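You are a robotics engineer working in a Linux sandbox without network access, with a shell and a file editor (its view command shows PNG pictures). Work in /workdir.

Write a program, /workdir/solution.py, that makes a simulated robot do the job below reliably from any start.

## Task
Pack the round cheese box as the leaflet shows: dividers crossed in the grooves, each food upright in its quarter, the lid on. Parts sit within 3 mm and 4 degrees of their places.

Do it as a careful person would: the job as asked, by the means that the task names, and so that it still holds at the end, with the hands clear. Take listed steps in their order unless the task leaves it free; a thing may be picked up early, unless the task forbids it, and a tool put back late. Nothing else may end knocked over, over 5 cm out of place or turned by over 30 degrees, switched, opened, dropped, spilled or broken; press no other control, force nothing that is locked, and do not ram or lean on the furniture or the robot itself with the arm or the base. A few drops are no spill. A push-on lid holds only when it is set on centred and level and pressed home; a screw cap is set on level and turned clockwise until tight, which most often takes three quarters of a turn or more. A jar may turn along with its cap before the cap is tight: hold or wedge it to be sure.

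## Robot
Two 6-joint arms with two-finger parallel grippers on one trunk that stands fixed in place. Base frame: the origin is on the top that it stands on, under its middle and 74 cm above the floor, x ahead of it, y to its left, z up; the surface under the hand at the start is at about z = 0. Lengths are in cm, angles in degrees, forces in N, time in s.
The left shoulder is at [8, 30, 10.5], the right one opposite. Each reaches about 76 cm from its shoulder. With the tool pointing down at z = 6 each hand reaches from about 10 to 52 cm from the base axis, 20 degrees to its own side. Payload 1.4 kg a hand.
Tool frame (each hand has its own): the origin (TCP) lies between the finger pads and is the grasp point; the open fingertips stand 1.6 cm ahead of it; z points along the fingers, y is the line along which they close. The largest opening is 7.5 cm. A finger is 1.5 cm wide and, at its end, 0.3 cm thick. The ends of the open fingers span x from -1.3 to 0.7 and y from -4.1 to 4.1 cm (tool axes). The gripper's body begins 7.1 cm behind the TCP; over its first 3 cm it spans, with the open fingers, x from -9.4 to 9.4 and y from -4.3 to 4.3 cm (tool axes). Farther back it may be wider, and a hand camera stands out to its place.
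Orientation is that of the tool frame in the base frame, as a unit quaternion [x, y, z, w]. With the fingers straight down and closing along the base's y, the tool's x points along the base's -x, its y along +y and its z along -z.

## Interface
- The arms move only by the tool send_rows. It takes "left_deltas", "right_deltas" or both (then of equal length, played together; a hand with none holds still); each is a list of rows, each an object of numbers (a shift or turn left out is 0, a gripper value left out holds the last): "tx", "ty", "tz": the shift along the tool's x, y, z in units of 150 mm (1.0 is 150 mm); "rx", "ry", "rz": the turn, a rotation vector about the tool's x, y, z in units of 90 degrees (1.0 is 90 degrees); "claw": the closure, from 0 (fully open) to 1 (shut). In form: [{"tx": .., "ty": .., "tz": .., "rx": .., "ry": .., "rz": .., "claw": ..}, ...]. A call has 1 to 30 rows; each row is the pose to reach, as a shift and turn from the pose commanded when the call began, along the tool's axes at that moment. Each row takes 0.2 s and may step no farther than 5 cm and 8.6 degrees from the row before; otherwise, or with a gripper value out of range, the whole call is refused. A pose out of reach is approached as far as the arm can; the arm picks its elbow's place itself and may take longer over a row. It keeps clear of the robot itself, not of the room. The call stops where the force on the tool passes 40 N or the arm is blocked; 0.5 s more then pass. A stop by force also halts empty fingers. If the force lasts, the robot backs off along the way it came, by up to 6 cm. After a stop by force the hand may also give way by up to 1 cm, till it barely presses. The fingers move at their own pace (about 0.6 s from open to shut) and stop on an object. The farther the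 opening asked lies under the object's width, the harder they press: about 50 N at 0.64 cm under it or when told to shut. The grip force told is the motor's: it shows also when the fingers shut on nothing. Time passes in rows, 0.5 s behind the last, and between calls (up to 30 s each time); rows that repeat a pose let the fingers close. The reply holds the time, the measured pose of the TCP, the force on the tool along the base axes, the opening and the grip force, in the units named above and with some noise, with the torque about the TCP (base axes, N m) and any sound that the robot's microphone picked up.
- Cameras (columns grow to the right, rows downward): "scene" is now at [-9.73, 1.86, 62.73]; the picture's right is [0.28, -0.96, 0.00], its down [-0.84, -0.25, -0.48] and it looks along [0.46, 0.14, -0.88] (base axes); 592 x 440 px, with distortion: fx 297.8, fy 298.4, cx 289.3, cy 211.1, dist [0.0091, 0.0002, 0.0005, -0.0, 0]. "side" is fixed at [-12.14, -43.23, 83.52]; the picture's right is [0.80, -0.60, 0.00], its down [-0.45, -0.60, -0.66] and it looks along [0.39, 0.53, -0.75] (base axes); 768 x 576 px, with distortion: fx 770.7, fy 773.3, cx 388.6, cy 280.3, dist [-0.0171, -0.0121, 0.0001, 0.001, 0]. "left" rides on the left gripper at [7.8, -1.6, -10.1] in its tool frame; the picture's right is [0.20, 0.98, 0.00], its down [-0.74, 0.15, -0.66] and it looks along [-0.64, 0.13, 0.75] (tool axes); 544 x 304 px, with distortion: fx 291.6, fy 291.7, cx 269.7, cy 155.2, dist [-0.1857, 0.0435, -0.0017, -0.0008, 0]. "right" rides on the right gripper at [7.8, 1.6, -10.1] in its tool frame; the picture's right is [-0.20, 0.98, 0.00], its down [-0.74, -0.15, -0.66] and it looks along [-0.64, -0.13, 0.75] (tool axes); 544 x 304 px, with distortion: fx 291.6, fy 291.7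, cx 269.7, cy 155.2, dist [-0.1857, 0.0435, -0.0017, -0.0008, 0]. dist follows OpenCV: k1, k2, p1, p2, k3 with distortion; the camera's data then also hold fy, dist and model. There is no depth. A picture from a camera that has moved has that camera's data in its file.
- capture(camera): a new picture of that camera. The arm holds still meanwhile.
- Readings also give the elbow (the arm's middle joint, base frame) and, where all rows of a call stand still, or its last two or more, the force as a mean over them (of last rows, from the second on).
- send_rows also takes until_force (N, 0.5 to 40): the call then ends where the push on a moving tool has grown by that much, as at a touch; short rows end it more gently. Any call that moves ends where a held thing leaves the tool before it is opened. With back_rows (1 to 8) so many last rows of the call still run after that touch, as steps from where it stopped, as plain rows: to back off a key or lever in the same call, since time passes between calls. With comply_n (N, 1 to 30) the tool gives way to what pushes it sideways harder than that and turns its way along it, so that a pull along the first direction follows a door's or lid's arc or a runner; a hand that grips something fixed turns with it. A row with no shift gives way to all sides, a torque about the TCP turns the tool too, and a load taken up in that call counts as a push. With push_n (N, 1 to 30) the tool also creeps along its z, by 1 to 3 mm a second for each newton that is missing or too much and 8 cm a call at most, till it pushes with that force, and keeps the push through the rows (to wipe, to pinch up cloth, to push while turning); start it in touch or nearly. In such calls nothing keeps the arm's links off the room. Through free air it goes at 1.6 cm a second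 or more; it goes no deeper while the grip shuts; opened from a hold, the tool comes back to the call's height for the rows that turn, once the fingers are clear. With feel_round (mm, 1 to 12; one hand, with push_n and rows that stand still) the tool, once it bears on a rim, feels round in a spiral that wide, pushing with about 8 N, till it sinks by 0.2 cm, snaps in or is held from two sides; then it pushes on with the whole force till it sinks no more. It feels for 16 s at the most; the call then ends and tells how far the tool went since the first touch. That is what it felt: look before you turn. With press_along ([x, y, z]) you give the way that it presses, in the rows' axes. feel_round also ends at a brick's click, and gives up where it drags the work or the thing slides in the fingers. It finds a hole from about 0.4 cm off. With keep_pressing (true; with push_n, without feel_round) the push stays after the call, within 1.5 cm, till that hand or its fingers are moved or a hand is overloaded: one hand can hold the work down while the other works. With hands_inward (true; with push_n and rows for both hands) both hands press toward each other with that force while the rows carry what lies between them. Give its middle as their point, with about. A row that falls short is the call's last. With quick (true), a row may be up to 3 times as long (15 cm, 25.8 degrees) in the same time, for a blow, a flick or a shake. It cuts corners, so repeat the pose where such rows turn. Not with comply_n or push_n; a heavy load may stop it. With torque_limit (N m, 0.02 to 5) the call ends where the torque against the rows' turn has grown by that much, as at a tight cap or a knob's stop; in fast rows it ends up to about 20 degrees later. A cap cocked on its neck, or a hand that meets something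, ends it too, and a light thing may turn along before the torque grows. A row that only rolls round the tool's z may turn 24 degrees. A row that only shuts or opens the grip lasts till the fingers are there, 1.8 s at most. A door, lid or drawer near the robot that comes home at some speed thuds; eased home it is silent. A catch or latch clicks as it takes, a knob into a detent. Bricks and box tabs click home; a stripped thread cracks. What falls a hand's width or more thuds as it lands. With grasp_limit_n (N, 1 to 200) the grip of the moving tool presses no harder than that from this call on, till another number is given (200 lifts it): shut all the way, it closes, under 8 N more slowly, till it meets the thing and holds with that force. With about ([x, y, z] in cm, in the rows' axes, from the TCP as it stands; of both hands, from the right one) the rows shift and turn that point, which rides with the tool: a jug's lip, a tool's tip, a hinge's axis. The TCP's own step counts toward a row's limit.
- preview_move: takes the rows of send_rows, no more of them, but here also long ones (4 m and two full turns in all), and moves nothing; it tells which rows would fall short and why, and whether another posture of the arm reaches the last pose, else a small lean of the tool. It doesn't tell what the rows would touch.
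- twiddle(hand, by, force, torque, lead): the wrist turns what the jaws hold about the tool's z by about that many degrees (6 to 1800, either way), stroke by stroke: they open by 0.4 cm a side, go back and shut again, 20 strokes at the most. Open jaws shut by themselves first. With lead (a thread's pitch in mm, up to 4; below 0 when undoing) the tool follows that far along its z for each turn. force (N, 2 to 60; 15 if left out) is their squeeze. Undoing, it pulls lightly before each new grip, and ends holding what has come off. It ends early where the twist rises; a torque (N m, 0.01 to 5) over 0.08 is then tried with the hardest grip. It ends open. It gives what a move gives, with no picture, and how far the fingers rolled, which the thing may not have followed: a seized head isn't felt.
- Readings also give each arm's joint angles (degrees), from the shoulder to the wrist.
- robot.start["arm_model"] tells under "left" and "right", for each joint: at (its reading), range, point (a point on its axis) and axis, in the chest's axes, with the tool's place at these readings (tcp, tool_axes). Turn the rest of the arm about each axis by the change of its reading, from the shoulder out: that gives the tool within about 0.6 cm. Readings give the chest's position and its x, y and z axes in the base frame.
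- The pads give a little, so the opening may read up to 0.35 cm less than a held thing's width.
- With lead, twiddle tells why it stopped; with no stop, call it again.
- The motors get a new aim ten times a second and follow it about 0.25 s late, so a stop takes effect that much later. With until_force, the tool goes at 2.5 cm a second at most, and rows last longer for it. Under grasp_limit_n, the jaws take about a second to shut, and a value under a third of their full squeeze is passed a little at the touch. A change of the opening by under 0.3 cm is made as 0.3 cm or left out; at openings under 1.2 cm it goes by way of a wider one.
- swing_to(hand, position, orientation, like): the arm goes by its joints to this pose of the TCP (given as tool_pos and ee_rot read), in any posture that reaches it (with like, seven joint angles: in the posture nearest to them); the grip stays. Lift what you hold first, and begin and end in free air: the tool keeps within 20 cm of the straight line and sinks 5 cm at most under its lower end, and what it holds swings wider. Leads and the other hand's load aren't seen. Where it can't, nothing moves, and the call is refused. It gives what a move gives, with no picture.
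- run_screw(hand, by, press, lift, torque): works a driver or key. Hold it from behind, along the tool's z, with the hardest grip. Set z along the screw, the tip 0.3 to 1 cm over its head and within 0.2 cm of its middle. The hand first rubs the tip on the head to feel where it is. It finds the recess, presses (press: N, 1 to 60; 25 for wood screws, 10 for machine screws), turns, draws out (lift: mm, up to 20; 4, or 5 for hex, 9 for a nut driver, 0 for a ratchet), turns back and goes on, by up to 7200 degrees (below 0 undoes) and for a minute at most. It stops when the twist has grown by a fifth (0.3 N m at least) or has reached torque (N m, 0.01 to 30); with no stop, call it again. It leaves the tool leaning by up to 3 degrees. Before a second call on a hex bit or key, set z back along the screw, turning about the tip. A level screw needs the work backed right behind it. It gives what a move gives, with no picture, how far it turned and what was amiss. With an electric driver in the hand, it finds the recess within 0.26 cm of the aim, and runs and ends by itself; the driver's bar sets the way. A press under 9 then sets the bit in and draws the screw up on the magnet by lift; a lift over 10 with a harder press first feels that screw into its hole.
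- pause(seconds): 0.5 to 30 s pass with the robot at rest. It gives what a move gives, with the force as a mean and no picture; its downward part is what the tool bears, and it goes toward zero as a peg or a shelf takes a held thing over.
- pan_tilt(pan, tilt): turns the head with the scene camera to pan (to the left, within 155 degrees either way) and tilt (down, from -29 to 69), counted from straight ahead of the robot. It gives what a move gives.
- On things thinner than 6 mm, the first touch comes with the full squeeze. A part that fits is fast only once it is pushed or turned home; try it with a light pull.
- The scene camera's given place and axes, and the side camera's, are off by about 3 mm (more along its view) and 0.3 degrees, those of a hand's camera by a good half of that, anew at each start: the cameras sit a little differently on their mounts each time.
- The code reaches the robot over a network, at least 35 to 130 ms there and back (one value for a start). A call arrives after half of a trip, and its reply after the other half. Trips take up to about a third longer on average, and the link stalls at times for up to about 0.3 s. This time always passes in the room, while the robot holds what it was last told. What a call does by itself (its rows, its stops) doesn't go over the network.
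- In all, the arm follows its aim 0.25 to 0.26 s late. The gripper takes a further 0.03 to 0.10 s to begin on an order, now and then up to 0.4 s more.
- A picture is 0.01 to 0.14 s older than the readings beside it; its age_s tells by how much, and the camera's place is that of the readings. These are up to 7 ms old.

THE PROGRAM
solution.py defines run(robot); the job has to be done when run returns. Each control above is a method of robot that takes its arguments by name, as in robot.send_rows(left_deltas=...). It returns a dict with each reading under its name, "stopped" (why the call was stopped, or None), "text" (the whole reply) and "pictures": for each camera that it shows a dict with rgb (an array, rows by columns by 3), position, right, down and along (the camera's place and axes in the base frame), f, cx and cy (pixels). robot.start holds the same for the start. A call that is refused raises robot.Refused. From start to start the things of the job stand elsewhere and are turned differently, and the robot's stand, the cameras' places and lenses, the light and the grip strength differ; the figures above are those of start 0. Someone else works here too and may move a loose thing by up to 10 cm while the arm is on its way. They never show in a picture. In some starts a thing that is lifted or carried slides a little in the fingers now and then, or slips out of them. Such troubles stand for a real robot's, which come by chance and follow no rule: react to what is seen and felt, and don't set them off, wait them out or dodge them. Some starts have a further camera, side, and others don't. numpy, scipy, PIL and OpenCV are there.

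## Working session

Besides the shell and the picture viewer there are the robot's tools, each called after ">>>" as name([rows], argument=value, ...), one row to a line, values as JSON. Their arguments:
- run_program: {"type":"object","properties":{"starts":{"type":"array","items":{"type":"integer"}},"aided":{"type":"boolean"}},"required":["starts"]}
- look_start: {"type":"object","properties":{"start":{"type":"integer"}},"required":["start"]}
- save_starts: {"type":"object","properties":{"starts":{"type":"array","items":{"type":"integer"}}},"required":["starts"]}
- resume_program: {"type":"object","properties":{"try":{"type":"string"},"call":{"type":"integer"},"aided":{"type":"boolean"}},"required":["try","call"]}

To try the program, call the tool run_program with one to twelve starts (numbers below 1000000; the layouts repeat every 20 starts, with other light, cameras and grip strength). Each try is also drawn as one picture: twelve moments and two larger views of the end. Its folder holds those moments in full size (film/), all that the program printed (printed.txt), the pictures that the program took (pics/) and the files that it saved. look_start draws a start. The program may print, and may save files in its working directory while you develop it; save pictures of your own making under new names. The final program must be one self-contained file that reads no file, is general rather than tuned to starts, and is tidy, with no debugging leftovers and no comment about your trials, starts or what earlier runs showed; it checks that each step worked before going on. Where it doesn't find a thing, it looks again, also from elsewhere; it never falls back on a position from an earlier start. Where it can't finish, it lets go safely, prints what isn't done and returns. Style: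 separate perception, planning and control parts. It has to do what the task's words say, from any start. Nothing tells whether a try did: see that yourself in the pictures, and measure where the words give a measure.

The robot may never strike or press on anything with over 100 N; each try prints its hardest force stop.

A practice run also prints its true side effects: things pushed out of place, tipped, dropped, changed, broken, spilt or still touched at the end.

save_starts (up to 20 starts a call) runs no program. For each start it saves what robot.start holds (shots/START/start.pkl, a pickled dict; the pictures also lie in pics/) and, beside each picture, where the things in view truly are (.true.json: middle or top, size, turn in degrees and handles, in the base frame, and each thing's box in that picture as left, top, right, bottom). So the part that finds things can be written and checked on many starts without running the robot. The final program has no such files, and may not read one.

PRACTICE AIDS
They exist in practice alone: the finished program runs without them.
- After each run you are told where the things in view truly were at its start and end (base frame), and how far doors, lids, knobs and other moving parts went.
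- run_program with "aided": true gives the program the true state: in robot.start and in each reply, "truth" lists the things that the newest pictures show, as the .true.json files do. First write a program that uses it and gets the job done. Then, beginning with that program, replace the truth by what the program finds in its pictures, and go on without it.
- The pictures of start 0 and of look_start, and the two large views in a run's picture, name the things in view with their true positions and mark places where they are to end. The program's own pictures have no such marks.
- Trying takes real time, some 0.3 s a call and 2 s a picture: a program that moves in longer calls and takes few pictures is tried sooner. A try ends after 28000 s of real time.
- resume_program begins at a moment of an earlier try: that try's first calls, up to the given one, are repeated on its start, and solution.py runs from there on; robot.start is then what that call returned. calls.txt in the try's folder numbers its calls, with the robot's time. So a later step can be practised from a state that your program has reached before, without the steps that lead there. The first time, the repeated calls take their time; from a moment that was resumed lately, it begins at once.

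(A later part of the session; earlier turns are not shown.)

```bash
cd /workdir; cat src/p0_geometry.py src/p1_models.py
```

```text
"""Pack the round cheese box: two crossed dividers, four foods, then the lid.

The file has these parts:
  geometry    poses and rotations
  models      the shapes of the arms and of the things
  perception  edge fits in the pictures, fused into one belief about things and arm errors
  planning    grips, viewpoints and routes that are in reach and clear of everything
  control     moving one arm and its fingers
  job         the steps of the leaflet, each checked, and recovery from setbacks

Lengths are in cm, angles in degrees, forces in N. Poses are 4 x 4 matrices, or stacks of them.
"""
from collections import namedtuple
from contextlib import contextmanager, suppress
from copy import copy

import cv2
import numpy as np
from scipy.spatial.transform import Rotation

HANDS = ("left", "right")


class Setback(Exception):
    """A step did not work out; the job looks around again and retries."""


# ======================================================================================
# Geometry
# ======================================================================================

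X, Y, Z = np.eye(3)


def unit(v):
    return v / (np.linalg.norm(v, axis=-1, keepdims=True) + 1e-12)


def dot(a, b):
    return (a * b).sum(-1)


def wrap(angle, period=360):
    return (angle + period / 2) % period - period / 2


def heading(v):
    return np.degrees(np.arctan2(v[..., 1], v[..., 0]))


def level(angle):
    """The level unit vector with this heading."""
    a = np.radians(angle)
    return np.stack([np.cos(a), np.sin(a), np.zeros_like(a)], -1)


def rotation(vector):
    vector = np.asarray(vector, float)
    matrices = Rotation.from_rotvec(vector.reshape(-1, 3), degrees=True).as_matrix()
    return matrices.reshape(vector.shape[:-1] + (3, 3))


def about(axis, angle):
    return rotation(np.multiply.outer(angle, axis))


def pose(R=np.eye(3), p=(0, 0, 0)):
    R, p = np.asarray(R, float), np.asarray(p, float)
    T = np.zeros(np.broadcast_shapes(R.shape[:-2], p.shape[:-1]) + (4, 4))
    T[..., :3, :3], T[..., :3, 3], T[..., 3, 3] = R, p, 1
    return T


def invert(T):
    R = np.swapaxes(T[..., :3, :3], -1, -2)
    return pose(R, -dot(R, T[..., None, :3, 3]))


def apply(T, points):
    return points @ np.swapaxes(T[..., :3, :3], -1, -2) + T[..., None, :3, 3]


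def twist(x):
    """The pose given by a shift and a rotation vector."""
    return pose(rotation(x[..., 3:]), x[..., :3])


def untwist(T):
    turn = Rotation.from_matrix(T[..., :3, :3].reshape(-1, 3, 3)).as_rotvec(degrees=True)
    return np.concatenate([T[..., :3, 3], turn.reshape(T.shape[:-2] + (3,))], -1)


def raised(T, height):
    return pose(p=np.multiply.outer(height, Z)) @ T


def tilt_of(T):
    return np.degrees(np.arccos(np.clip(T[2, 2], -1, 1)))


def grid(*axes):
    """All combinations of the values, as one array per axis."""
    return [a.ravel() for a in np.meshgrid(*axes, indexing="ij")]


FINGERS_DOWN = np.diag([-1.0, 1.0, -1.0])


def tool_pose(p, yaw, pitch, roll=0.0):
    """The hand's camera looks towards yaw; a positive pitch points the fingers that way too."""
    return pose(about(Z, yaw) @ about(-Y, pitch) @ about(X, roll) @ FINGERS_DOWN, p)


def tool_angles(T):
    R = T[..., :3, :3] @ FINGERS_DOWN
    return (heading(R[..., 0]), np.degrees(np.arcsin(R[..., 2, 0])),
            np.degrees(np.arctan2(R[..., 2, 1], R[..., 2, 2])))


def read_tool(reply, hand):
    return pose(Rotation.from_quat(reply[hand + "_ee_rot"]).as_matrix(), reply[hand + "_tool_pos"])


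def read_camera(picture):
    axes = np.array([picture["right"], picture["down"], picture["along"]]).T
    return pose(Rotation.from_matrix(axes).as_matrix(), picture["position"])


# ======================================================================================
# Models: the arms
# ======================================================================================

MAX_OPENING = 7.5
TIP = 1.6 * Z
# Cross sections of a finger in the tool frame: z, x of its back, x of its front, thickness.
FINGER = np.array([(1.6, 0.6, -0.5, 0.3), (-0.9, 0.75, -3.1, 0.8), (-3.0, 0.85, -5.8, 1.6),
                   (-5.5, 0.85, -9.0, 2.3), (-9.0, 0.85, -9.0, 2.3)])
PALM = np.array([(x, y, z) for x in (0.7, -3, -6, -9.5) for y in (-3.7, 0, 3.7) for z in (-7, -9.5)])


def ball_gap(centres, radii, other_centres, other_radii):
    gaps = np.linalg.norm(centres[..., :, None, :] - other_centres[..., None, :, :], axis=-1)
    return (gaps - radii[:, None] - other_radii).min((-1, -2))


def finger_corners(z, opening):
    """Corners of both fingers' cross sections at the heights z, indexed [finger, height, corner]."""
    back, front, thick = (np.interp(z, FINGER[::-1, 0], FINGER[::-1, k]) for k in (1, 2, 3))
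    return np.array([[(x, side * (opening / 2 + y), z) for x in (back, front) for y in (0 * z, thick)]
                     for side in (-1, 1)]).transpose(0, 3, 1, 2)


class Linkage:
    """Closed-form kinematics of one arm: a turning base, three pitch joints, a side and a roll joint."""

    MIN_BEND = 22
    UPPER_ARM, WHOLE_ARM, HAND = slice(0, 6), slice(0, -4), slice(-3, None)  # parts of the chain of links

    def __init__(self, start, hand):
        model, used = start["arm_model"][hand], [0, 1, 3, 4, 5, 6]
        points = np.array(model["point"])[used] + start["chest position"]
        axes = np.array(model["axis"])[used]
        tool = pose(np.array(model["tool_axes"]).T, np.add(model["tcp"], start["chest position"]))
        wrist = points[5] + axes[5] * dot(points[4] - points[5], axes[5])
        self.wrist = apply(invert(tool), wrist[None])[0]
        self.base = points[0] * (1, 1, 0)
        self.shoulder = np.linalg.norm((points[1] - points[0])[:2]), points[1, 2]
        self.lengths = np.linalg.norm(np.diff([*points[1:4], wrist], axis=0), axis=1)
        zero = self.solve(tool)[0] - np.array(model["at"])[used]
        self.limits = np.array(model["range"])[used] + zero[:, None]
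        self.limits[0] = -120, 120
        self.limits[2, 0] = self.MIN_BEND
        self.mount = invert(read_tool(start, hand)) @ read_camera(start["pictures"][hand])

    def solve(self, T):
        """Joint angles, a point on each joint's axis, and the axes, for the tool pose T."""
        upper, fore, short = self.lengths
        wrist = T[..., :3, :3] @ self.wrist + T[..., :3, 3]
        out = unit((wrist - self.base) * (1, 1, 0))
        across, fingers = np.cross(Z, out), T[..., :3, 2]
        down = unit(fingers - across * dot(fingers, across)[..., None])
        side_axis = np.cross(down, across)
        shoulder = self.base + out * self.shoulder[0] + Z * self.shoulder[1]
        knuckle = wrist - short * down
        span = np.linalg.norm(knuckle - shoulder, axis=-1)
        bend = np.arccos(np.clip((span ** 2 - upper ** 2 - fore ** 2) / (2 * upper * fore), -1, 1))
        lean = (np.arctan2(dot(knuckle - shoulder, out), (knuckle - shoulder)[..., 2])
                - np.arctan2(fore * np.sin(bend), upper + fore * np.cos(bend)))
        elbow = shoulder + upper * (out * np.sin(lean)[..., None] + Z * np.cos(lean)[..., None])
        dip = np.pi - np.arctan2(dot(down, out), -down[..., 2])
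        angles = np.stack([np.arctan2(out[..., 1], out[..., 0]), lean, bend, dip - lean - bend,
                           np.arcsin(dot(fingers, across)),
                           np.arctan2(dot(side_axis, T[..., :3, 1]), -dot(side_axis, T[..., :3, 0]))], -1)
        points = np.stack(np.broadcast_arrays(self.base, shoulder, elbow, knuckle, wrist, wrist), -2)
        axes = np.stack(np.broadcast_arrays(Z, across, across, across, side_axis, fingers), -2)
        return np.degrees(angles), points, axes

    def slack(self, T):
        """Degrees left to the nearest joint limit; negative when T is out of reach."""
        angles = self.solve(T)[0]
        return np.minimum(angles - self.limits[:, 0], self.limits[:, 1] - angles).min(-1)

    def turned(self, T, angles):
        """The tool pose T after each joint has turned by its angle."""
        _, points, axes = self.solve(T)
        for joint in range(5, -1, -1):
            R = rotation(axes[..., joint, :] * angles[..., joint, None])
            T = pose(R, points[..., joint, :] - dot(R, points[..., None, joint, :])) @ T
        return T

    def gravity(self, T):
        """Rough torque (N m) of the arm's weight about each joint."""
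        _, points, axes = self.solve(T)
        _, shoulder, elbow, knuckle = np.moveaxis(points, -2, 0)[:4]
        hand = T[..., :3, :3] @ (self.wrist + 4.6 * Z) + T[..., :3, 3]
        loads = [((shoulder + elbow) / 2, 0.8, 1), (elbow, 0.5, 1), ((elbow + knuckle) / 2, 0.6, 2),
                 (knuckle, 0.4, 2), (hand, 0.9, 5)]
        return sum(dot(axes, np.cross(centre[..., None, :] - points, -0.0981 * mass * Z)) * (np.arange(6) <= joint)
                   for centre, mass, joint in loads)

    def links(self, T):
        """Centres and radii of a chain of balls that covers the arm, the hand's motor and its camera."""
        points = self.solve(T)[1]
        motor, stalk, camera = np.moveaxis(apply(T, np.array(
            [self.wrist + 5.5 * Z, self.mount[:3, 3] * (0.4, 0.5, 1.1), self.mount[:3, 3]])), -2, 0)
        chain = [(points[..., 0, :] + 6 * Z, 5.5)]
        for a, b, count, radius in ((1, 2, 5, 4.8), (2, 3, 5, 4.5), (3, 4, 2, 4.0)):
            chain += [(points[..., a, :] + (points[..., b, :] - points[..., a, :]) * k / count, radius)
                      for k in range(count)]
        chain += [(points[..., 4, :], 4.0), (motor, 3.5), (stalk, 2.0), (camera, 2.3)]
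        return np.stack([c for c, _ in chain], -2), np.array([r for _, r in chain])

    def self_gap(self, T):
        """From the hand to its own shoulder and upper arm; the robot won't go where this is negative."""
        centres, radii = self.links(T)
        hand = np.concatenate([centres[..., self.HAND, :], apply(T, PALM)], -2)
        sizes = np.r_[radii[self.HAND] + 0.4, np.full(len(PALM), 0.8)]
        return ball_gap(hand, sizes, centres[..., self.UPPER_ARM, :], radii[self.UPPER_ARM])

    def balls(self, T, opening):
        """The chain of links, with points on the palm and along the edges of the fingers."""
        centres, radii = self.links(T)
        heights = np.r_[np.arange(1.6, -4, -0.25), -4.5, -5.5]
        hand = np.vstack([finger_corners(heights, opening).reshape(-1, 3), PALM])
        sizes = np.r_[np.zeros(len(hand) - len(PALM)), np.full(len(PALM), 0.8)]
        return np.concatenate([apply(T, hand), centres], -2), np.r_[sizes, radii]


# ======================================================================================
# Models: the things
# ======================================================================================
# A thing's frame has its origin under its middle, z up. Colours are "tones": the logarithms of
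# brightness, of red over green and of green over blue, less those of the wooden table.
# An edge is a row of: point, tangent, a direction across it, and the way the tone changes in
# that direction (zero if it may change in any way).
# A patch is a row of: point, tone, tolerance.

ANY, BRIGHTER, GREENER, YELLOWER = np.array([(0, 0, 0), (1, 0, 0), (-0.45, -0.89, 0), (0.5, 0.4, 0.77)])
WOOD = (0.0, 0.0, 0.0, 0.4, 0.06, 0.09)
TRAY_FLOOR = 0.4


def edges_along(points, tangents, across, change):
    return np.hstack(np.broadcast_arrays(points, tangents, np.array(across, float), change))


def line_edges(a, b, count, across, change):
    a, b = np.array(a, float), np.array(b, float)
    return edges_along(a + np.outer((np.arange(count) + 0.5) / count, b - a), unit(b - a), across, change)


def spokes(count):
    return level(np.linspace(0, 360, 2 * count, endpoint=False)[1::2])


def ring_edges(out, radius, z, across, change):
    return edges_along(out * radius + z * Z, np.cross(Z, out), across, change)


def facing(out, eye, radius):
    """The spokes on the side of a cylinder that the eye sees squarely."""
    return out[out @ eye > radius + 0.2 * np.hypot(*eye[:2])]


def drum_edges(eye, radius, low, high, fillet, count=40, top=True, foot=True):
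    """The outline of a cylinder round z with rounded rims."""
    out, rows = spokes(count), []
    far = out @ eye < radius
    for z, way, wanted in ((high - fillet, Z, top), (low + fillet, -Z, foot)):
        if wanted:
            arc = out[far == (way @ (eye - z * Z) > 0)]
            core, tangent = arc * (radius - fillet) + z * Z, np.cross(Z, arc)
            normal = unit(np.cross(tangent, eye - core))
            normal *= np.sign(dot(normal, arc + way))[:, None]
            rows.append(edges_along(core + fillet * normal, tangent, normal, ANY))
    distance = np.hypot(*eye[:2])
    if distance > radius + 1:
        for side in level(heading(eye) + np.array([-1, 1]) * np.degrees(np.arccos(radius / distance))):
            rows.append(line_edges(side * radius + (low + fillet) * Z, side * radius + (high - fillet) * Z,
                                   max(2, round(2 * (high - low))), side, ANY))
    return np.vstack(rows)


def patches_at(points, colour):
    return np.hstack([points, np.tile(colour, (len(points), 1))])


def block_distance(points, centre, half):
    gap = np.abs(points - centre) - half
    return np.linalg.norm(np.maximum(gap, 0), axis=-1) + np.minimum(gap.max(-1), 0)


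def drum_distance(points, radius, low, high, bore=None):
    r = np.hypot(points[..., 0], points[..., 1])
    radial = r - radius if bore is None else np.maximum(r - radius, bore - r)
    axial = np.maximum(low - points[..., 2], points[..., 2] - high)
    return np.hypot(np.maximum(radial, 0), np.maximum(axial, 0)) + np.minimum(np.maximum(radial, axial), 0)


def tips_at(points, yaw, pitch, roll=0.0):
    """Tool poses with the fingertips at the points."""
    return tool_pose(points, yaw, pitch, roll) @ pose(p=-TIP)


# A way to rest: the thing's pose over a spot on the ground, the turns about the vertical worth
# trying as seen from a camera, and how far it may be off that pose if it leans on something.
Posture = namedtuple("Posture", "pose yaws lean")
LEANING = (0.6, 0.6, 0.8, 8, 8, 8)


class Thing:
    """A shape that can be found in pictures and kept clear of."""

    name = ""
    radius = height = 0.0
    symmetry = 0  # the least turn about z that leaves it unchanged; 0 for a round thing

    def postures(self):
        """The upright one comes first."""
        yaws = {0: [0.0], 180: np.arange(-84.0, 90, 6), 360: np.arange(-44.0, 45, 4)}[self.symmetry]
        return [Posture(np.eye(4), yaws, LEANING)]

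    def edges(self, eye):
        """The edges that show from the eye, which is given in the thing's frame."""
        raise NotImplementedError

    def patches(self, eye):
        """Spots of known colour that show from the eye."""
        raise NotImplementedError

    def distance(self, points):
        """Signed distance from the thing's surface."""
        return drum_distance(points, self.radius, 0, self.height)

    def hull(self):
        """Points round its underside and its top."""
        return np.vstack([spokes(16) * self.radius + z * Z for z in (0, self.height)])


class Box(Thing):
    name, radius, height = "box", 8.7, 5.6
    bore, floor, rib_radius, rib_top = 8.33, 0.5, 7.54, 4.8
    band = (-0.8, -0.38, -0.04, 0.5, 0.22, 0.18)

    def __init__(self):
        self.grooves_known = False
        self.filled = set()  # headings of the pairs of grooves that hold a divider

    def shows_inside(self, eye, edges):
        points = edges[:, :3]
        at_rim = points + (eye - points) * ((self.height - points[:, 2]) / (eye[2] - points[:, 2]))[:, None]
        return edges[np.hypot(at_rim[:, 0], at_rim[:, 1]) < self.bore - 0.2]

    def groove_edges(self, eye):
        """The ribs beside the empty grooves, and the tops of the dividers in the others."""
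        rows = [np.zeros((0, 12))]
        for yaw in (0, 90, 180, 270):
            out = level(yaw)
            for side in (np.cross(Z, out), np.cross(out, Z)):
                if yaw % 180 in self.filled:
                    top = side * Divider.width / 2 + (self.floor + Divider.height) * Z
                    rows.append(line_edges(top + 0.8 * out, top + 7.4 * out, 14, -side,
                                           BRIGHTER if side @ eye > 1 else ANY))
                elif out @ eye < 5.5:
                    for offset, across in ((0.264, side), (0.70, -side)):
                        foot = out * self.rib_radius + side * offset
                        rows.append(line_edges(foot + Z, foot + 4.1 * Z, 12, across, BRIGHTER))
        return self.shows_inside(eye, np.vstack(rows))

    def edges(self, eye):
        out = spokes(120)
        far, near, floor = out[out @ eye < 6], out[out @ eye > 11], out[::2][out[::2] @ eye < 5]
        rows = [ring_edges(far, self.bore, self.height, far, BRIGHTER),
                ring_edges(out, self.radius, self.height, out, ANY),
                ring_edges(near, 8.75, 1.226, Z, GREENER), ring_edges(near, 8.75, 3.309, -Z, GREENER),
                self.shows_inside(eye, ring_edges(floor, self.bore, 0.42, -floor, BRIGHTER))]
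        return np.vstack(rows + [self.groove_edges(eye)] * self.grooves_known)

    def patches(self, eye):
        return np.vstack([patches_at(facing(spokes(24), eye, 8.75) * 8.75 + 2.27 * Z, self.band),
                          patches_at(spokes(12) * 8.52 + self.height * Z, (0.1, 0, 0, 0.5, 0.08, 0.12))])

    def distance(self, points):
        ribs = np.stack([np.abs(points[..., :2]).max(-1), np.abs(points[..., :2]).min(-1), points[..., 2]], -1)
        return np.minimum.reduce([drum_distance(points, self.radius, 0, self.height, self.bore),
                                  drum_distance(points, self.radius, 0, self.floor),
                                  block_distance(ribs, (8.0, 0, 2.4), (0.45, 0.7, 2.4))])


class Leaflet(Thing):
    """The leaflet's foot runs along x, and it leans back towards y."""

    name, radius, height, symmetry = "leaflet", 21.0, 26.5, 360
    slope = about(-X, 29)
    paper = (0.2, -0.1, -0.18, 0.25, 0.04, 0.05)

    def edges(self, eye):
        up, half = self.slope[:, 2], self.radius * X
        return np.vstack([line_edges(0.4 * up - half, 0.4 * up + half, 40, up, (0.4, -0.45, -0.8))]
                         + [line_edges(s * half + up, s * half + 12 * up, 12, s * X, ANY) for s in (-1, 1)])

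    def patches(self, eye):
        row = np.outer(np.linspace(-19.5, 19.5, 10), X)
        return np.vstack([patches_at(row + 2.2 * self.slope[:, 2], self.paper),
                          patches_at(row[::3] - 1.5 * Y, WOOD),
                          patches_at(np.outer((-23, 23), X) + Y, WOOD)])

    def distance(self, points):
        return block_distance(points @ self.slope, (0, 5, 15), (self.radius, 5, 16))


# Tool poses in a part's frame to choose from, how well each holds it, and its width between the fingers.
Grips = namedtuple("Grips", "poses merits width")


class Part(Thing):
    """A thing to be packed."""

    squeeze = 0.0      # of the grip
    play = (1.2, 2.0)  # by how much the open fingers are wider than it: at least, and where there is room
    seat = None        # its pose in the packed box, whose x points right and y away from the robot
    tolerance = None   # from that pose: sideways, in height and in degrees

    def grips(self):
        """The grips by which it can be packed."""
        raise NotImplementedError

    def rescue_grips(self):
        """The grips by which it can be picked up when it has fallen over."""
        return self.grips()

    def turns(self):
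        """Turns about z that leave it unchanged."""
        return pose(about(Z, np.arange(0.0, 360, self.symmetry or 7.5)))


class Divider(Part):
    radius, height, width, symmetry, squeeze = 8.2, 4.4, 0.4, 180, 40
    entry, pushes, tolerance = Box.rib_top, (5, 8, 12), (0.5, 0.22, 2.0)
    colour = (-0.5, 0.1, 0.09, 0.55, 0.07, 0.1)

    def __init__(self, name, notch_up, yaw):
        self.name, self.notch_up, self.yaw = name, notch_up, yaw
        self.seat = pose(about(Z, yaw), Box.floor * Z)

    def postures(self):
        flat = pose(about(X, 90), (0, self.height / 2, 0.9))
        return super().postures() + [Posture(flat, np.arange(-84.0, 90, 6), (0.6, 0.6, 0.8, 20, 4, 4))]

    def edges(self, eye):
        near, top = np.sign(eye[1]) * 0.2 * Y, self.height * Z
        low, high = (2.4, 4.1) if self.notch_up else (0.3, 2.0)
        rows = [line_edges(near + (x, 0, low), near + (x, 0, high), 5, X, ANY) for x in (-0.27, 0.27)]
        for out in (X, -X):
            inner, outer = 0.8 * out, 7.8 * out
            rim = top + (-near if eye[2] > self.height else near)
            rows.append(line_edges(rim + inner, rim + outer, 18, Z, ANY))
            if eye[2] - self.height > abs(eye[1]):
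                rows.append(line_edges(top + near + inner, top + near + outer, 18, -near, BRIGHTER))
            if abs(eye[1]) > 1:
                foot = -near if eye[2] < 0 else near
                rows.append(line_edges(foot + inner, foot + outer, 18, -Z, ANY))
            end = self.radius * out + (-near if out @ eye > self.radius else near)
            rows.append(line_edges(end + 0.4 * Z, end + 4.0 * Z, 12, out, ANY))
        return np.vstack(rows)

    def patches(self, eye):
        x, z = grid((-7.4, -5, -2.5, 2.5, 5, 7.4), (1.2, 3.2))
        return patches_at(np.c_[x, 0 * x, z], self.colour)

    def distance(self, points):
        return block_distance(points, (0, 0, self.height / 2), (self.radius, self.width / 2, self.height / 2))

    def hull(self):
        return np.stack(grid(np.linspace(-self.radius, self.radius, 17), (-0.2, 0.2), (0, self.height)), -1)

    def grips(self):
        offset, depth, pitch = grid((-4, -3.2, -2.6, 2.6, 3.2, 4), (1.5, 2.1), np.arange(-10.0, 41, 5))
        merits = -np.abs(pitch - 18) / 60 - np.abs(offset) / 5 + 0.1 * (offset > 0) + depth
        return Grips(tips_at(np.c_[offset, 0 * offset, self.height - depth], 0, pitch), merits, self.width)

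    def rescue_grips(self):
        """From one long edge to the other."""
        offset, pitch = grid((-2.0, -1.3, 1.3, 2.0), np.arange(-10.0, 31, 5))
        lying = tips_at(np.c_[offset, 0 * offset - self.height / 2, 0 * offset - 0.25], 0, pitch)
        both_ways = np.concatenate([lying, pose(about(Z, 180), -self.height * Y) @ lying])
        return Grips(pose(about(X, -90)) @ both_ways, np.tile(-np.abs(pitch - 5) / 40, 2), self.height)


class Food(Part):
    """A round food; rings are its printed edges: radius, height and the change of tone upwards."""

    play, tolerance = (0.45, 1.6), (0.25, 0.3, 3.0)

    def __init__(self, name, quarter, radius, height, fillet, squeeze, top, side, rings=()):
        self.name, self.radius, self.height, self.fillet = name, radius, height, fillet
        self.top, self.side, self.rings = top, side, rings
        self.width, self.squeeze = 2 * radius, squeeze
        self.seat = pose(p=(3.25 * quarter[0], 3.25 * quarter[1], Box.floor))

    def silhouette(self, eye):
        return drum_edges(eye, self.radius, 0, self.height, self.fillet)

    def postures(self):
        lying = pose(about(Y, 90), (-self.height / 2, 0, self.radius))
        return super().postures() + [Posture(lying, np.arange(0.0, 360, 22.5), LEANING)]

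    def edges(self, eye):
        near = facing(spokes(40), eye, self.radius)
        return np.vstack([self.silhouette(eye)]
                         + [ring_edges(near, r, z, Z, change) for r, z, change in self.rings])

    def patches(self, eye):
        z, colour = self.side
        top = spokes(8 if eye[2] > self.height + 2 else 0) * (self.radius - 0.7) + self.height * Z
        return np.vstack([patches_at(top, self.top),
                          patches_at(facing(spokes(12), eye, self.radius) * self.radius + z * Z, colour)])

    def grips(self):
        shift, depth, pitch = grid((-0.4, 0.0, 0.4, 0.8), (1.3, 1.7), np.arange(10.0, 41, 5))
        merits = -np.abs(pitch - 20) / 100 - np.abs(shift) / 4 + depth / 4
        return Grips(tips_at(np.c_[shift, 0 * shift, self.height - depth], 0, pitch), merits, self.width)

    def rescue_grips(self):
        """Across its middle, from any side."""
        pitch = np.arange(-180.0, 180, 5)
        return Grips(tips_at(self.height / 2 * Z, 0, pitch) @ pose(p=0.8 * Z), 0 * pitch, self.width)


class Jar(Food):
    cap_radius, cap_foot = 2.03, 3.33

    def postures(self):
        return super().postures() + [Posture(pose(about(X, 180), self.height * Z), [0.0], LEANING)]

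    def silhouette(self, eye):
        return np.vstack([drum_edges(eye, self.cap_radius, self.cap_foot, self.height, 0.05, foot=False),
                          drum_edges(eye, self.radius, 0, 3.2, 0.2, top=False)])


class Lid(Part):
    name, radius, height, width, squeeze = "lid", 9.14, 4.0, 2.54, 40
    entry, pushes, tolerance = Box.height, (20, 30), (0.5, 0.15, 1.5)
    top, knob_foot = 1.62, 2.5
    seat = pose(p=4.4 * Z)

    def edges(self, eye):
        out = spokes(100)
        near = facing(out, eye, self.radius)
        return np.vstack([drum_edges(eye, self.width / 2, self.knob_foot, self.height, 0.25, count=24),
                          ring_edges(out, self.radius, self.top, out, ANY),
                          ring_edges(near, self.radius, 0, Z, ANY),
                          ring_edges(out, 7.29, self.top, out, GREENER),
                          ring_edges(out, 7.64, self.top, -out, GREENER)])

    def patches(self, eye):
        return np.vstack([patches_at(spokes(4) * 0.6 + self.height * Z, (-0.7, 0.12, -0.1, 0.45, 0.1, 0.12)),
                          patches_at(spokes(8) * 8.4 + self.top * Z, (0.2, -0.01, 0.03, 0.35, 0.06, 0.09))])

    def distance(self, points):
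        return np.minimum(drum_distance(points, self.radius, 0, self.top),
                          drum_distance(points, self.width / 2, 0, self.height))

    def hull(self):
        return np.vstack([spokes(24) * self.radius, spokes(24) * self.radius + self.top * Z,
                          spokes(8) * self.width / 2 + self.height * Z])

    def grips(self):
        pitch = np.arange(5.0, 36, 5)
        return Grips(tips_at((self.top + 0.5) * Z, 0, pitch), -np.abs(pitch - 18) / 60, self.width)


def leaflet_steps():
    """The parts in the order in which the leaflet packs them, each with its seat."""
    red, white = (-0.6, 0.7, -0.22, 0.6, 0.3, 0.12), (0.25, -0.11, -0.17, 0.45, 0.05, 0.07)
    return [
        Divider("divider with its notch up", True, 0),
        Divider("divider with its notch down", False, 90),
        Food("cheddar", (1, 1), 2.28, 3.72, 0.28, 6, red, (2.0, red)),
        Food("crackers", (-1, 1), 2.155, 4.05, 0.05, 6,
             (0.12, 0.08, 0.18, 0.35, 0.06, 0.08), (2.0, (-0.7, -0.6, -0.6, 0.6, 0.3, 0.25)),
             [(2.15, 1.15, -YELLOWER), (2.15, 2.85, YELLOWER), (2.13, 4.03, BRIGHTER)]),
        Food("goat cheese", (-1, -1), 2.1, 3.5, 0.15, 5,
             white, (2.4, (-0.1, -0.08, -0.14, 0.45, 0.06, 0.08)), [(2.06, 3.46, BRIGHTER)]),
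        Jar("jar", (1, -1), 2.09, 4.27, 0.05, 7,
            (-0.2, 0.1, 0.58, 0.7, 0.12, 0.25), (1.5, (-0.3, -0.07, -0.12, 0.6, 0.08, 0.12)),
            [(2.09, 0.67, BRIGHTER), (2.09, 2.28, -BRIGHTER), (2.03, 3.33, YELLOWER)]),
        Lid(),
    ]
```

```bash
cd /workdir; cat src/p2_perception.py
```

```text
# ======================================================================================
# Perception: finding a shape in one picture
# ======================================================================================

TONE_MIX = np.array([[0.3, 1, 0], [0.55, -1, 1], [0.15, 0, -1]], np.float32)
GAMMA = 2.4

Fit = namedtuple("Fit", "pose information pull edges_seen edges_found colour")


class View:
    """One picture, with its lens and a mask of the pixels that the robot itself doesn't cover."""

    def __init__(self, camera, picture):
        self.camera, self.read_pose = camera, read_camera(picture)
        self.focal = np.array([picture["f"], picture.get("fy", picture["f"])])
        self.centre = np.array([picture["cx"], picture["cy"]])
        self.distortion = picture.get("dist", np.zeros(5))
        rgb = picture["rgb"].astype(np.float32)
        self.light = cv2.GaussianBlur(((rgb + 14) / 128) ** GAMMA, (0, 0), 0.6)
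        tone = np.log(cv2.GaussianBlur(rgb, (0, 0), 0.6) + 20) @ TONE_MIX
        wood = tone[::4, ::4][(tone[::4, ::4] > (4.2, 0.1, 0.2)).all(-1)]
        self.tone = tone - (np.median(wood, 0) if len(wood) > 200 else np.float32((5.0, 0.2, 0.3)))
        self.burnt = cv2.blur((rgb[..., [1, 0, 1]] > 246).astype(np.float32), (3, 3))
        self.free = np.zeros(rgb.shape[:2], np.uint8)
        self.free[2:-2, 2:-2] = 1

    def project(self, T, points):
        q = apply(T, points)
        depth = np.maximum(q[..., 2], 0.5)
        x, y = q[..., 0] / depth, q[..., 1] / depth
        k1, k2, p1, p2, k3 = self.distortion
        r2 = np.minimum(x * x + y * y, 4)
        k = 1 + r2 * (k1 + r2 * (k2 + r2 * k3))
        return np.stack([x * k + 2 * p1 * x * y + p2 * (r2 + 2 * x * x),
                         y * k + p1 * (r2 + 2 * y * y) + 2 * p2 * x * y], -1) * self.focal + self.centre

    @staticmethod
    def sample(image, pixels, mode=cv2.INTER_LINEAR):
        flat = pixels.reshape(-1, 2).astype(np.float32)
        rows = np.resize(flat, (len(flat) // 1024 + 1, 1024, 2))
        values = cv2.remap(image, rows, None, mode).reshape((-1,) + image.shape[2:])
        return values[:len(flat)].reshape(pixels.shape[:-1] + image.shape[2:])

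    def shows(self, pixels):
        return self.sample(self.free, pixels, cv2.INTER_NEAREST) > 0

    def hide(self, T, points, margin=4):
        """Mask the convex hull of the points, if they lie before the camera."""
        if apply(T, points)[:, 2].min() > 0.5:
            hull = cv2.convexHull(np.round(self.project(T, points)).astype(np.int32))
            cv2.fillConvexPoly(self.free, hull, 0)
            cv2.polylines(self.free, [hull], True, 0, 2 * margin)

    def normals(self, T, edges):
        """Where the edges lie in the picture, and the unit vectors across them."""
        pixels = self.project(T, edges[:, :3])
        along = self.project(T, edges[:, :3] + 0.01 * edges[:, 3:6]) - pixels
        across = self.project(T, edges[:, :3] + 0.01 * edges[:, 6:9]) - pixels
        normal = unit(along[..., ::-1] * (-1, 1))
        return pixels, normal * np.where(dot(normal, across) < 0, -1, 1)[..., None]


def edge_strength(step, change):
    return np.where(change.any(-1), dot(step, change), np.linalg.norm(step, axis=-1))


def mean_seen(values, seen, unseen=0.25):
    """The mean over the last axis, drawn towards a middling value where little is seen."""
    weights = np.where(seen, 1, 0.35)
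    return (np.where(seen, values, unseen) * weights).sum(-1) / np.maximum(weights.sum(-1), 1e-6)


def edge_score(view, T, edges, span):
    pixels, normal = view.normals(T, edges)
    step = view.sample(view.tone, pixels + span * normal) - view.sample(view.tone, pixels - span * normal)
    return mean_seen(np.clip(edge_strength(step, edges[:, 9:]) / 0.2, -0.5, 1), view.shows(pixels))


def colour_match(view, T, patches):
    pixels = view.project(T, patches[:, :3])
    off = (view.sample(view.tone, pixels) - patches[:, 3:6]) / patches[:, 6:]
    off = np.where((off < 0) & (view.sample(view.burnt, pixels) > 0.3), 0, off)
    return np.exp(-dot(off, off) / 4), view.shows(pixels)


def thinned(rows, count):
    return rows[::max(1, round(len(rows) / count))]


def match_edges(view, T, edges, reach):
    """Look across each edge for the nearest clear step of tone; gives pixels, normals and weights."""
    pixels, normal = view.normals(T, edges)
    offsets = np.arange(-reach - 1.5, reach + 1.6, 0.5)
    line = pixels[:, None] + offsets[:, None] * normal[:, None]
    light = sum(view.sample(view.light, line + k * normal[:, None, ::-1] * (-1, 1)) for k in (-1.2, 0, 1.2))
    profile = light / (light.mean(1, keepdims=True) + 1e-4) @ TONE_MIX / GAMMA
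    strength = edge_strength(profile[:, 4:] - profile[:, :-4], edges[:, None, 9:])
    before, at, after, offsets = strength[:, :-2], strength[:, 1:-1], strength[:, 2:], offsets[3:-3]
    peaks = (at >= before) & (at > after) & view.shows(line[:, 3:-3])
    appeal = peaks * np.sqrt(np.maximum(at, 0)) * np.exp(-0.5 * (offsets / reach) ** 2)
    best = np.arange(len(edges)), appeal.argmax(1)
    shift = offsets[best[1]] + 0.25 * (before - after)[best] / np.minimum((before - 2 * at + after)[best], -1e-6)
    weight = np.clip((at[best] - 0.025) / 0.08, 0, 1) * (appeal[best] > 0)
    return pixels + (shift * (weight > 0))[:, None] * normal, normal, weight


class Search:
    """Finds a thing near its expected pose in the camera's frame.

    spread is the covariance of that pose, as a twist in the thing's frame. unblocked tells
    which of some points in that frame no other thing hides.
    """

    def __init__(self, view, thing, expected, spread, unblocked):
        self.view, self.thing, self.unblocked = view, thing, unblocked
        self.expected, self.spread, self.root = expected, spread, np.linalg.cholesky(spread)
        points = thing.edges(invert(expected)[:3, 3])[:, :3]
        pixels = view.project(self.pose_at(np.vstack([np.zeros(6), self.root.T])), points)
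        self.in_view = view.shows(pixels[0])
        self.in_view[self.in_view] = unblocked(points[self.in_view])
        self.blur = np.sqrt(np.median(((pixels[1:] - pixels[0]) ** 2).sum((0, 2))))  # in pixels

    def pose_at(self, x):
        return self.expected @ twist(x)

    def model(self, T):
        eye = invert(T)[:3, 3]
        return [rows[self.unblocked(rows[:, :3])] for rows in (self.thing.edges(eye), self.thing.patches(eye))]

    def rough(self, random):
        """A likely twist, by sampling ever closer round the best poses so far."""
        edges, patches = self.model(self.expected)
        edges, root, blur = thinned(edges, 90), self.root, self.blur
        best, step = np.zeros((1, 6)), 1.4
        while step * blur > 2.5:
            draws = best[random.integers(len(best), size=700)] + step * random.standard_normal((700, 6))
            draws = np.vstack([best, draws])
            T = self.pose_at(draws @ root.T)
            score = (edge_score(self.view, T, edges, np.clip(step * blur / 5, 1.5, 4))
                     + 0.6 * mean_seen(*colour_match(self.view, T, patches)) - 0.004 * dot(draws, draws))
            best, step = draws[np.argsort(-score)[:12]], step * 0.45
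        return root @ best[0]

    def refine(self, x):
        """Fit the edges robustly, starting from the twist x."""
        view, prior = self.view, np.linalg.inv(self.spread)
        for reach in (5, 4, 3, 2, 2):
            edges, patches = self.model(self.pose_at(x))
            edges = edges[view.shows(view.project(self.pose_at(x), edges[:, :3]))]
            if len(edges) < 12:
                return None
            target, normal, weight = match_edges(view, self.pose_at(x), edges, reach)
            nudged = self.pose_at(x) @ twist(np.vstack([np.zeros(6), 1e-3 * np.eye(6)]))
            offsets = dot(view.project(nudged, edges[:, :3]) - target, normal)
            residual, J, step = offsets[0], (offsets[1:] - offsets[0]).T / 1e-3, np.zeros(6)
            for scale in np.geomspace(reach, max(0.6, reach / 5), 8):
                weighted = J.T * weight / (1 + ((residual + J @ step) / scale) ** 2) ** 2 / max(1, scale) ** 2
                step = -np.linalg.solve(weighted @ J + prior, weighted @ residual + prior @ x)
            x, residual = untwist(twist(x) @ twist(step)), residual + J @ step
        match, seen = colour_match(view, self.pose_at(x), patches)
        return Fit(self.pose_at(x), weighted @ J, -weighted @ residual, len(edges),
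                   np.mean(np.minimum(2 * weight, 1) * (np.abs(residual) < 1)),
                   match[seen].mean() if seen.sum() > 2 else np.nan)

    def run(self, random):
        """The best fit, or None if too little of the thing is in view to judge."""
        if self.in_view.sum() < 16 or (self.blur > 12 and self.in_view.mean() < 0.3):
            return None
        unmoved = self.refine(np.zeros(6))
        moved = [self.refine(x) for x in (self.rough(random), self.rough(random)) if x.any()]
        return max(filter(None, [unmoved, *moved]), default=None,
                   key=lambda fit: fit_merit(fit) + 0.04 * (fit is unmoved))


def fit_merit(fit):
    return fit.edges_found + 0.5 * np.nan_to_num(fit.colour, nan=0.4)


def is_sound(fit):
    return fit is not None and fit.edges_found > 0.45 and not fit.colour < 0.3


def scan(view, world, thing, posture, spots, count):
    """The likeliest of the spots for the thing to rest on, as level poses; world is seen from the camera."""
    eye = invert(world)[:3, 3]
    spots = spots[view.shows(view.project(world, spots + Z))]
    if not len(spots):
        return []
    away = pose(about(Z, heading(spots - eye) - 90), spots)
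    typical_eye = np.median(apply(invert(away), eye[None]), 0)
    shortlist = []
    for turn in pose(about(Z, np.array(posture.yaws))):
        model_eye = apply(invert(turn @ posture.pose), typical_eye)[0]
        T = world @ away @ turn @ posture.pose
        colour = mean_seen(*colour_match(view, T, thing.patches(model_eye)), unseen=0.1)
        keep = np.argsort(-colour)[:3000 // len(posture.yaws)]
        edges = thinned(thing.edges(model_eye), 80)
        span = max(1.6, 0.25 * view.focal[0] / np.linalg.norm(typical_eye))
        shortlist.append((away[keep] @ turn, colour[keep] + edge_score(view, T[keep], edges, span)))
    T, scores = map(np.concatenate, zip(*shortlist))
    T, found = T[np.argsort(-scores)], []
    while len(T) and len(found) < count:
        found.append(T[0])
        apart = np.linalg.norm(T[:, :3, 3] - T[0, :3, 3], axis=1) > 2.5
        T = T[apart | (T[:, :3, 0] @ T[0, :3, 0] < 0.5)]
    return found


def find_trays(view, world):
    """Outlines of the trays on the table, and their bare spots as rows of x, y and free radius."""
    cell = 0.5
    x, y = np.meshgrid(np.arange(0, 60, cell), np.arange(-50, 80, cell), indexing="ij")
    pixels = view.project(world, np.stack([x, y, 0 * x + TRAY_FLOOR], -1))
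    tone = view.sample(view.tone, pixels)
    blue = ((tone[..., 1] < -0.15) & (tone[..., 2] < -0.2) & view.shows(pixels)).astype(np.uint8)
    count, labels = cv2.connectedComponents(cv2.morphologyEx(blue, cv2.MORPH_OPEN, np.ones((2, 2), np.uint8)))
    outlines = [cv2.convexHull(np.c_[x[labels == k], y[labels == k]].astype(np.float32))
                for k in range(1, count) if (labels == k).sum() > 240]
    room = cv2.distanceTransform(blue, cv2.DIST_L2, 5) * cell
    return outlines, np.stack([x, y, room], -1)[room > 0]


# ======================================================================================
# Perception: the belief about where everything truly is
# ======================================================================================

NUDGED = np.array([0.5, 0.5, 0, 0, 0, 2])   # how far a resting thing may have been pushed, in level axes
SLIPPED = np.array([0.2, 0, 0.6, 0, 5, 0])  # how far a held thing may have slid, in the tool's axes


class Belief:
    """An extended Kalman filter over the things' poses and the errors of the arms and cameras.

    The arms' readings are off by degrees, so each picture of a thing also calibrates the arm
    that took it. A thing's pose is kept relative to its carrier: the table (None), the box or
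    a hand. Methods that take x work on a stack of states, which gives their derivatives.
    """

    PLAY = np.array([0.08, 0.08, 0.1, 0.15, 0.25, 0.25])  # joint errors that change as the arm moves

    def __init__(self, start, linkages):
        self.linkages = linkages
        self.mean, self.cov, self.slots = np.zeros(0), np.zeros((0, 0)), {}
        self.carrier, self.anchor, self.lost, self.last_seen = {}, {}, set(), {}
        self.reading = {hand: read_tool(start, hand) for hand in HANDS}
        self.opening = {hand: start[hand + "_grip_width"] for hand in HANDS}
        self.head = read_camera(start["pictures"]["scene"])
        self.reset("scene", [0.3, 0.3, 0.5, 0.3, 0.3, 0.3])
        for hand in HANDS:
            self.reset((hand, "offset"), [1, 1, 1.2, 2, 3, 3.5])
            self.reset((hand, "flex"), [0.01, 0.1, 0.15, 0.4, 0.6, 0.3], [0, 0.1, 0.2, 0.6, 1, 0.5])
            self.reset((hand, "play"), self.PLAY)
            self.reset((hand, "shift"), [1, 1, 1])
            self.reset((hand, "mount"), [0.17, 0.17, 0.2, 0.2, 0.2, 0.2])

    @contextmanager
    def supposing(self):
        """Whatever is changed within this block is undone at its end."""
        saved = {name: copy(value) for name, value in vars(self).items()}
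        yield
        vars(self).update(saved)

    def reset(self, key, sigma, mean=0.0):
        if key not in self.slots:
            self.slots[key] = slice(len(self.mean), len(self.mean) + len(sigma))
            self.mean, self.cov = np.pad(self.mean, (0, len(sigma))), np.pad(self.cov, (0, len(sigma)))
        slot = self.slots[key]
        self.mean[slot], self.cov[slot], self.cov[:, slot] = mean, 0, 0
        self.loosen(key, sigma)

    def loosen(self, key, sigma):
        self.cov[self.slots[key], self.slots[key]] += np.diag(np.square(sigma))

    def spread(self, thing, sigma):
        """As a covariance in the thing's frame, errors given in the axes of its hand, or else in level axes."""
        T = self.place(thing)
        if self.carrier[thing] in HANDS:
            frame = invert(T) @ self.tool(self.carrier[thing])
        else:
            frame = invert(T) @ pose(p=apply(T, Z[None] * thing.height / 2)[0])
        root = untwist(frame @ twist(1e-3 * np.diag(sigma)) @ invert(frame)) / 1e-3
        return root.T @ root

    def unsettle(self, thing, sigma):
        self.cov[self.slots[thing], self.slots[thing]] += self.spread(thing, sigma)

    def value(self, key, x):
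        return (self.mean if x is None else x)[..., self.slots[key]]

    def note_reading(self, hand, reading):
        step = untwist(invert(self.reading[hand]) @ reading)
        kept = np.exp(-(np.linalg.norm(step[:3]) + np.linalg.norm(step[3:]) / 3) / 12)
        slot = self.slots[hand, "play"]
        self.mean[slot] *= kept
        self.cov[slot] *= kept
        self.cov[:, slot] *= kept
        self.loosen((hand, "play"), self.PLAY * np.sqrt(1 - kept ** 2))
        self.reading[hand] = reading

    def tool(self, hand, x=None, reading=None):
        """The true pose of the tool."""
        T = self.reading[hand] if reading is None else reading
        errors = (self.value((hand, "offset"), x) + self.value((hand, "play"), x)
                  + self.value((hand, "flex"), x) * self.linkages[hand].gravity(T))
        return pose(p=self.value((hand, "shift"), x)) @ self.linkages[hand].turned(T, errors)

    def reading_for(self, hand, target, rounds=4):
        """What the arm reads when its tool truly is at the target."""
        reading = target
        for _ in range(rounds):
            reading = reading @ invert(self.tool(hand, reading=reading)) @ target
        return reading

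    def camera(self, name, x=None):
        if name == "scene":
            return self.head @ twist(self.value("scene", x))
        return self.tool(name, x) @ self.linkages[name].mount @ twist(self.value((name, "mount"), x))

    def place(self, item, x=None):
        """The true pose of the table (None), a hand or a thing."""
        if item is None:
            return np.eye(4)
        if item in HANDS:
            return self.tool(item, x)
        return self.place(self.carrier[item], x) @ self.anchor[item] @ twist(self.value(item, x))

    def relative(self, item, to, x=None):
        return invert(self.place(to, x)) @ self.place(item, x)

    def things(self):
        """The things whose places are known."""
        return [thing for thing, carrier in self.carrier.items() if not {thing, carrier} & self.lost]

    def load(self, hand):
        return next((thing for thing in self.things() if self.carrier[thing] == hand), None)

    def put(self, thing, T, sigma):
        """Begin anew with the thing at the true pose T."""
        self.anchor[thing], self.carrier[thing] = T, None
        self.reset(thing, sigma)
        self.lost.discard(thing)

    def forget(self, thing):
        """The thing, and so what it carries, has to be searched for."""
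        if self.carrier.get(thing) in HANDS:
            self.hand_over(thing, None)
            self.last_seen[thing] = self.place(thing)[:3, 3]
        self.lost.add(thing)

    def swap(self, a, b):
        for table in (self.slots, self.anchor, self.carrier):
            table[a], table[b] = table[b], table[a]

    def hand_over(self, thing, carrier, sigma=np.zeros(6), turn=np.eye(4)):
        """The thing moves with the carrier from now on; its frame is turned and then trusted to sigma."""
        anchor, J = self.linearise(lambda x: self.relative(thing, carrier, x) @ turn)
        change = np.eye(len(self.mean))
        change[self.slots[thing]] = J
        self.cov = change @ self.cov @ change.T
        self.carrier[thing], self.anchor[thing], self.mean[self.slots[thing]] = carrier, anchor, 0
        self.unsettle(thing, sigma)

    def linearise(self, function):
        T = function(self.mean + np.vstack([0 * self.mean, 1e-4 * np.eye(len(self.mean))]))
        return T[0], untwist(invert(T[0]) @ T[1:]).T / 1e-4

    def fuse(self, function, measured, information, pull=np.zeros(6), noise=np.zeros((6, 6))):
        """Take in a measurement of the pose function(x), given in information form."""
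        before = self.mean
        for _ in range(3):
            T, J = self.linearise(lambda x: invert(measured) @ function(x))
            error = untwist(T) + J @ (before - self.mean)
            gain = self.cov @ J.T @ np.linalg.inv(np.eye(6) + information @ (J @ self.cov @ J.T + noise))
            self.mean = before + gain @ (pull - information @ error)
        self.cov = self.cov - gain @ information @ J @ self.cov
        self.cov = (self.cov + self.cov.T) / 2

    def constrain(self, thing, to, measured, sigma, frame=np.eye(4)):
        """Take in that a frame on the thing has this pose relative to a carrier; sigma may be infinite."""
        self.fuse(lambda x: self.relative(thing, to, x) @ frame, measured, np.diag(np.array(sigma, float) ** -2))


class Vision:
    """Takes pictures and feeds what they show into the belief."""

    def __init__(self, robot, belief):
        self.robot, self.belief = robot, belief
        self.random = np.random.default_rng(0)
        self.trays, self.bare = [], np.zeros((0, 3))

    def capture(self, camera):
        return self.view(camera, self.robot.capture(camera=camera)["pictures"][camera])

    def overview(self):
        """A picture from the head, from which the trays are mapped."""
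        view = self.capture("scene")
        self.trays, self.bare = find_trays(view, invert(self.belief.camera("scene")))
        return view

    def bare_spots(self, part):
        """Spots on the trays with room for the part to stand."""
        return self.bare[self.bare[:, 2] > part.radius + 0.8] * (1, 1, 0) + TRAY_FLOOR * Z

    def view(self, camera, picture):
        belief, view = self.belief, View(camera, picture)
        if camera in HANDS:
            belief.note_reading(camera, view.read_pose @ invert(belief.linkages[camera].mount))
        else:
            belief.head = view.read_pose
        world = invert(belief.camera(camera))
        for hand in HANDS:
            T = world @ belief.tool(hand)
            for finger in finger_corners(FINGER[:, 0], belief.opening[hand]):
                for sections in zip(finger, finger[1:]):
                    view.hide(T, np.vstack(sections), 5 if hand == camera else 3)
            view.hide(T, PALM)
            centres, radii = belief.linkages[hand].links(belief.tool(hand))
            shown = Linkage.WHOLE_ARM if hand == camera else slice(None)
            for centre, radius in zip(apply(world, centres)[shown], radii[shown]):
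                view.hide(pose(p=centre), spokes(12) * radius * 0.9, 1)
        return view

    def unblocked(self, view, thing, T):
        """A test for points of the thing at the true pose T: does no other thing hide them?"""
        belief = self.belief
        eye = belief.camera(view.camera)[:3, 3]
        others = [(other, invert(belief.place(other))) for other in belief.things()
                  if other is not thing and not isinstance(other, Leaflet)]
        steps = np.arange(0.5, 14, 0.3)[:, None]

        def test(points):
            points = apply(T, points)
            rays = points[:, None] + unit(eye - points)[:, None] * steps
            clear = np.ones(len(points), bool)
            for other, frame in others:
                local = apply(frame, rays)
                if len(points) and np.linalg.norm(local[..., :2], axis=-1).min() < other.radius + 0.2:
                    clear &= other.distance(local).min(1) > 0.08
            return clear
        return test

    def noise(self, view, thing, T):
        """Covariance of a fit's error from small faults in the model and the lens, and from a grip's squash."""
        eye = invert(T)[:3, 3]
        distance = np.linalg.norm(eye)
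        bias = 0.01 + 0.15 * distance / view.focal[0] + 0.03 * (self.belief.carrier[thing] in HANDS)
        noise = np.diag([1.5 * bias] * 3 + [np.degrees(bias / thing.radius)] * 3) ** 2
        noise[:3, :3] += np.outer(eye, eye) * (bias / thing.radius) ** 2
        return noise

    def search(self, view, thing, doubt=np.zeros(6)):
        belief = self.belief
        expected, J = belief.linearise(lambda x: invert(belief.camera(view.camera, x)) @ belief.place(thing, x))
        spread = J @ belief.cov @ J.T + self.noise(view, thing, expected) + belief.spread(thing, doubt)
        return Search(view, thing, expected, spread, self.unblocked(view, thing, belief.place(thing)))

    def observe(self, view, thing, doubt=np.zeros(6)):
        """Update the belief from the picture. True: seen; False: not there; None: out of view.

        doubt is how far the thing may have shifted unnoticed; it counts only if the picture says so.
        """
        belief, search = self.belief, self.search(view, thing, doubt)
        in_passing = not doubt.any() and search.blur > 5
        fit = None if in_passing and search.in_view.mean() < 0.75 else search.run(self.random)
        if fit is None:
            return None
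        off = untwist(invert(search.expected) @ fit.pose)

        def surprise(spread):
            return off @ np.linalg.solve(np.eye(6) + fit.information @ spread, fit.information @ off)

        if not is_sound(fit) or surprise(search.spread) > 40:
            return False
        if surprise(search.spread - belief.spread(thing, doubt)) > surprise(search.spread) + 10:
            belief.unsettle(thing, doubt)
        self.take_in(view, thing, fit)
        return True

    def take_in(self, view, thing, fit):
        belief = self.belief
        belief.fuse(lambda x: invert(belief.camera(view.camera, x)) @ belief.place(thing, x),
                    fit.pose, fit.information, fit.pull, self.noise(view, thing, fit.pose))

    def assume(self, thing, T, posture, leaning):
        """Believe that the thing rests over the level pose T: leaning on something, or flat on the ground."""
        belief, spot = self.belief, (float(T[0, 3]), float(T[1, 3]))
        if isinstance(thing, Box):
            T = pose(about(Z, heading(belief.place(thing)[:, 0]) if thing in belief.carrier else -90), T[:3, 3])
        if not isinstance(thing, Part):
            z, z_sigma = 0, 0.02
        elif any(cv2.pointPolygonTest(tray, spot, True) > 1 for tray in self.trays):
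            z, z_sigma = TRAY_FLOOR, 0.03
        else:
            z, z_sigma = TRAY_FLOOR / 2, TRAY_FLOOR / 2
        if leaning:
            belief.put(thing, T, posture.lean)
        else:
            belief.put(thing, raised(T, z - T[2, 3]), [0.6, 0.6, z_sigma, 0.1, 0.1, 0.01 + 4 * (len(posture.yaws) > 1)])
        belief.hand_over(thing, None, turn=posture.pose)

    def discover(self, view, thing, spots):
        """Look for the thing on those of the spots that no known thing takes up; False if it isn't there.

        A part that has been seen before may have fallen since, so it is also tried leaning and lying.
        A food that has toppled points away from where it stood, which counts if both its ends look alike.
        """
        belief, world = self.belief, invert(self.belief.camera(view.camera))
        fallen = isinstance(thing, Part) and thing in belief.carrier
        taken = [(other, invert(belief.place(other))) for other in belief.things() if other is not thing]
        options = []
        for rank, posture in enumerate(thing.postures()[:None if fallen else 1]):
            for T in scan(view, world, thing, posture, spots, 5):
                middle = apply(T @ posture.pose, Z[None] * thing.height / 2)
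                if any(other.distance(apply(frame, middle))[0] < 0.3 * thing.height * (not rank) for other, frame in taken):
                    continue
                for leaning in (False, True)[T[2, 3] > 1:1 + fallen]:
                    with belief.supposing():
                        self.assume(thing, T, posture, leaning)
                        fit = self.search(view, thing).run(self.random)
                    if is_sound(fit):
                        away = unit((middle[0] - belief.last_seen.get(thing, middle[0])) * (1, 1, 0))
                        odds = 0.03 * away @ (T @ posture.pose)[:3, 2] - 0.06 * leaning - 0.04 * (rank > 0)
                        options.append((fit_merit(fit) + odds, fit, (T, posture, leaning)))
        if options:
            _, fit, hypothesis = max(options, key=lambda option: option[0])
            self.assume(thing, *hypothesis)
            self.take_in(view, thing, fit)
            belief.hand_over(thing, None)
        return bool(options)

    def notch_height(self, view, divider):
        """Positive if the picture shows a gap in the divider's upper half, negative for the lower."""
        T = invert(self.belief.camera(view.camera)) @ self.belief.place(divider)
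        x, z = np.meshgrid(np.r_[-1.4, 1.4, np.arange(-0.4, 0.5, 0.1)], (0.6, 1.1, 1.6, 2.8, 3.3, 3.8))
        tone = view.sample(view.tone, view.project(T, np.stack([x, 0 * x, z], -1)))
        gap = np.linalg.norm(tone[:, 2:] - tone[:, :2].mean(1, keepdims=True), axis=-1)
        return gap[3:].mean(0).max() - gap[:3].mean(0).max()

    def tell_dividers_apart(self, view, up, down):
        if self.notch_height(view, up) < self.notch_height(view, down):
            self.belief.swap(up, down)

    def find_grooves(self, view, box):
        """Turn the box's frame, by less than 45 degrees, so that its x runs through a pair of grooves."""
        belief = self.belief
        T = invert(belief.camera(view.camera)) @ belief.place(box)
        options = []
        for yaw in np.arange(-45, 45, 0.5):
            turned = T @ pose(about(Z, yaw))
            edges = box.groove_edges(invert(turned)[:3, 3])
            pixels, normal = view.normals(turned, edges)
            step = view.sample(view.tone, pixels + 1.5 * normal) - view.sample(view.tone, pixels - 1.5 * normal)
            options.append(((np.clip(edge_strength(step, edges[:, 9:]), -0.3, 0.3) * view.shows(pixels)).sum(), yaw))
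        support, yaw = max(options)
        if support > np.median(options, 0)[0] + 4:
            belief.hand_over(box, None, [0.05, 0.05, 0, 0, 0, 1], pose(about(Z, yaw)))
            box.grooves_known = True
```

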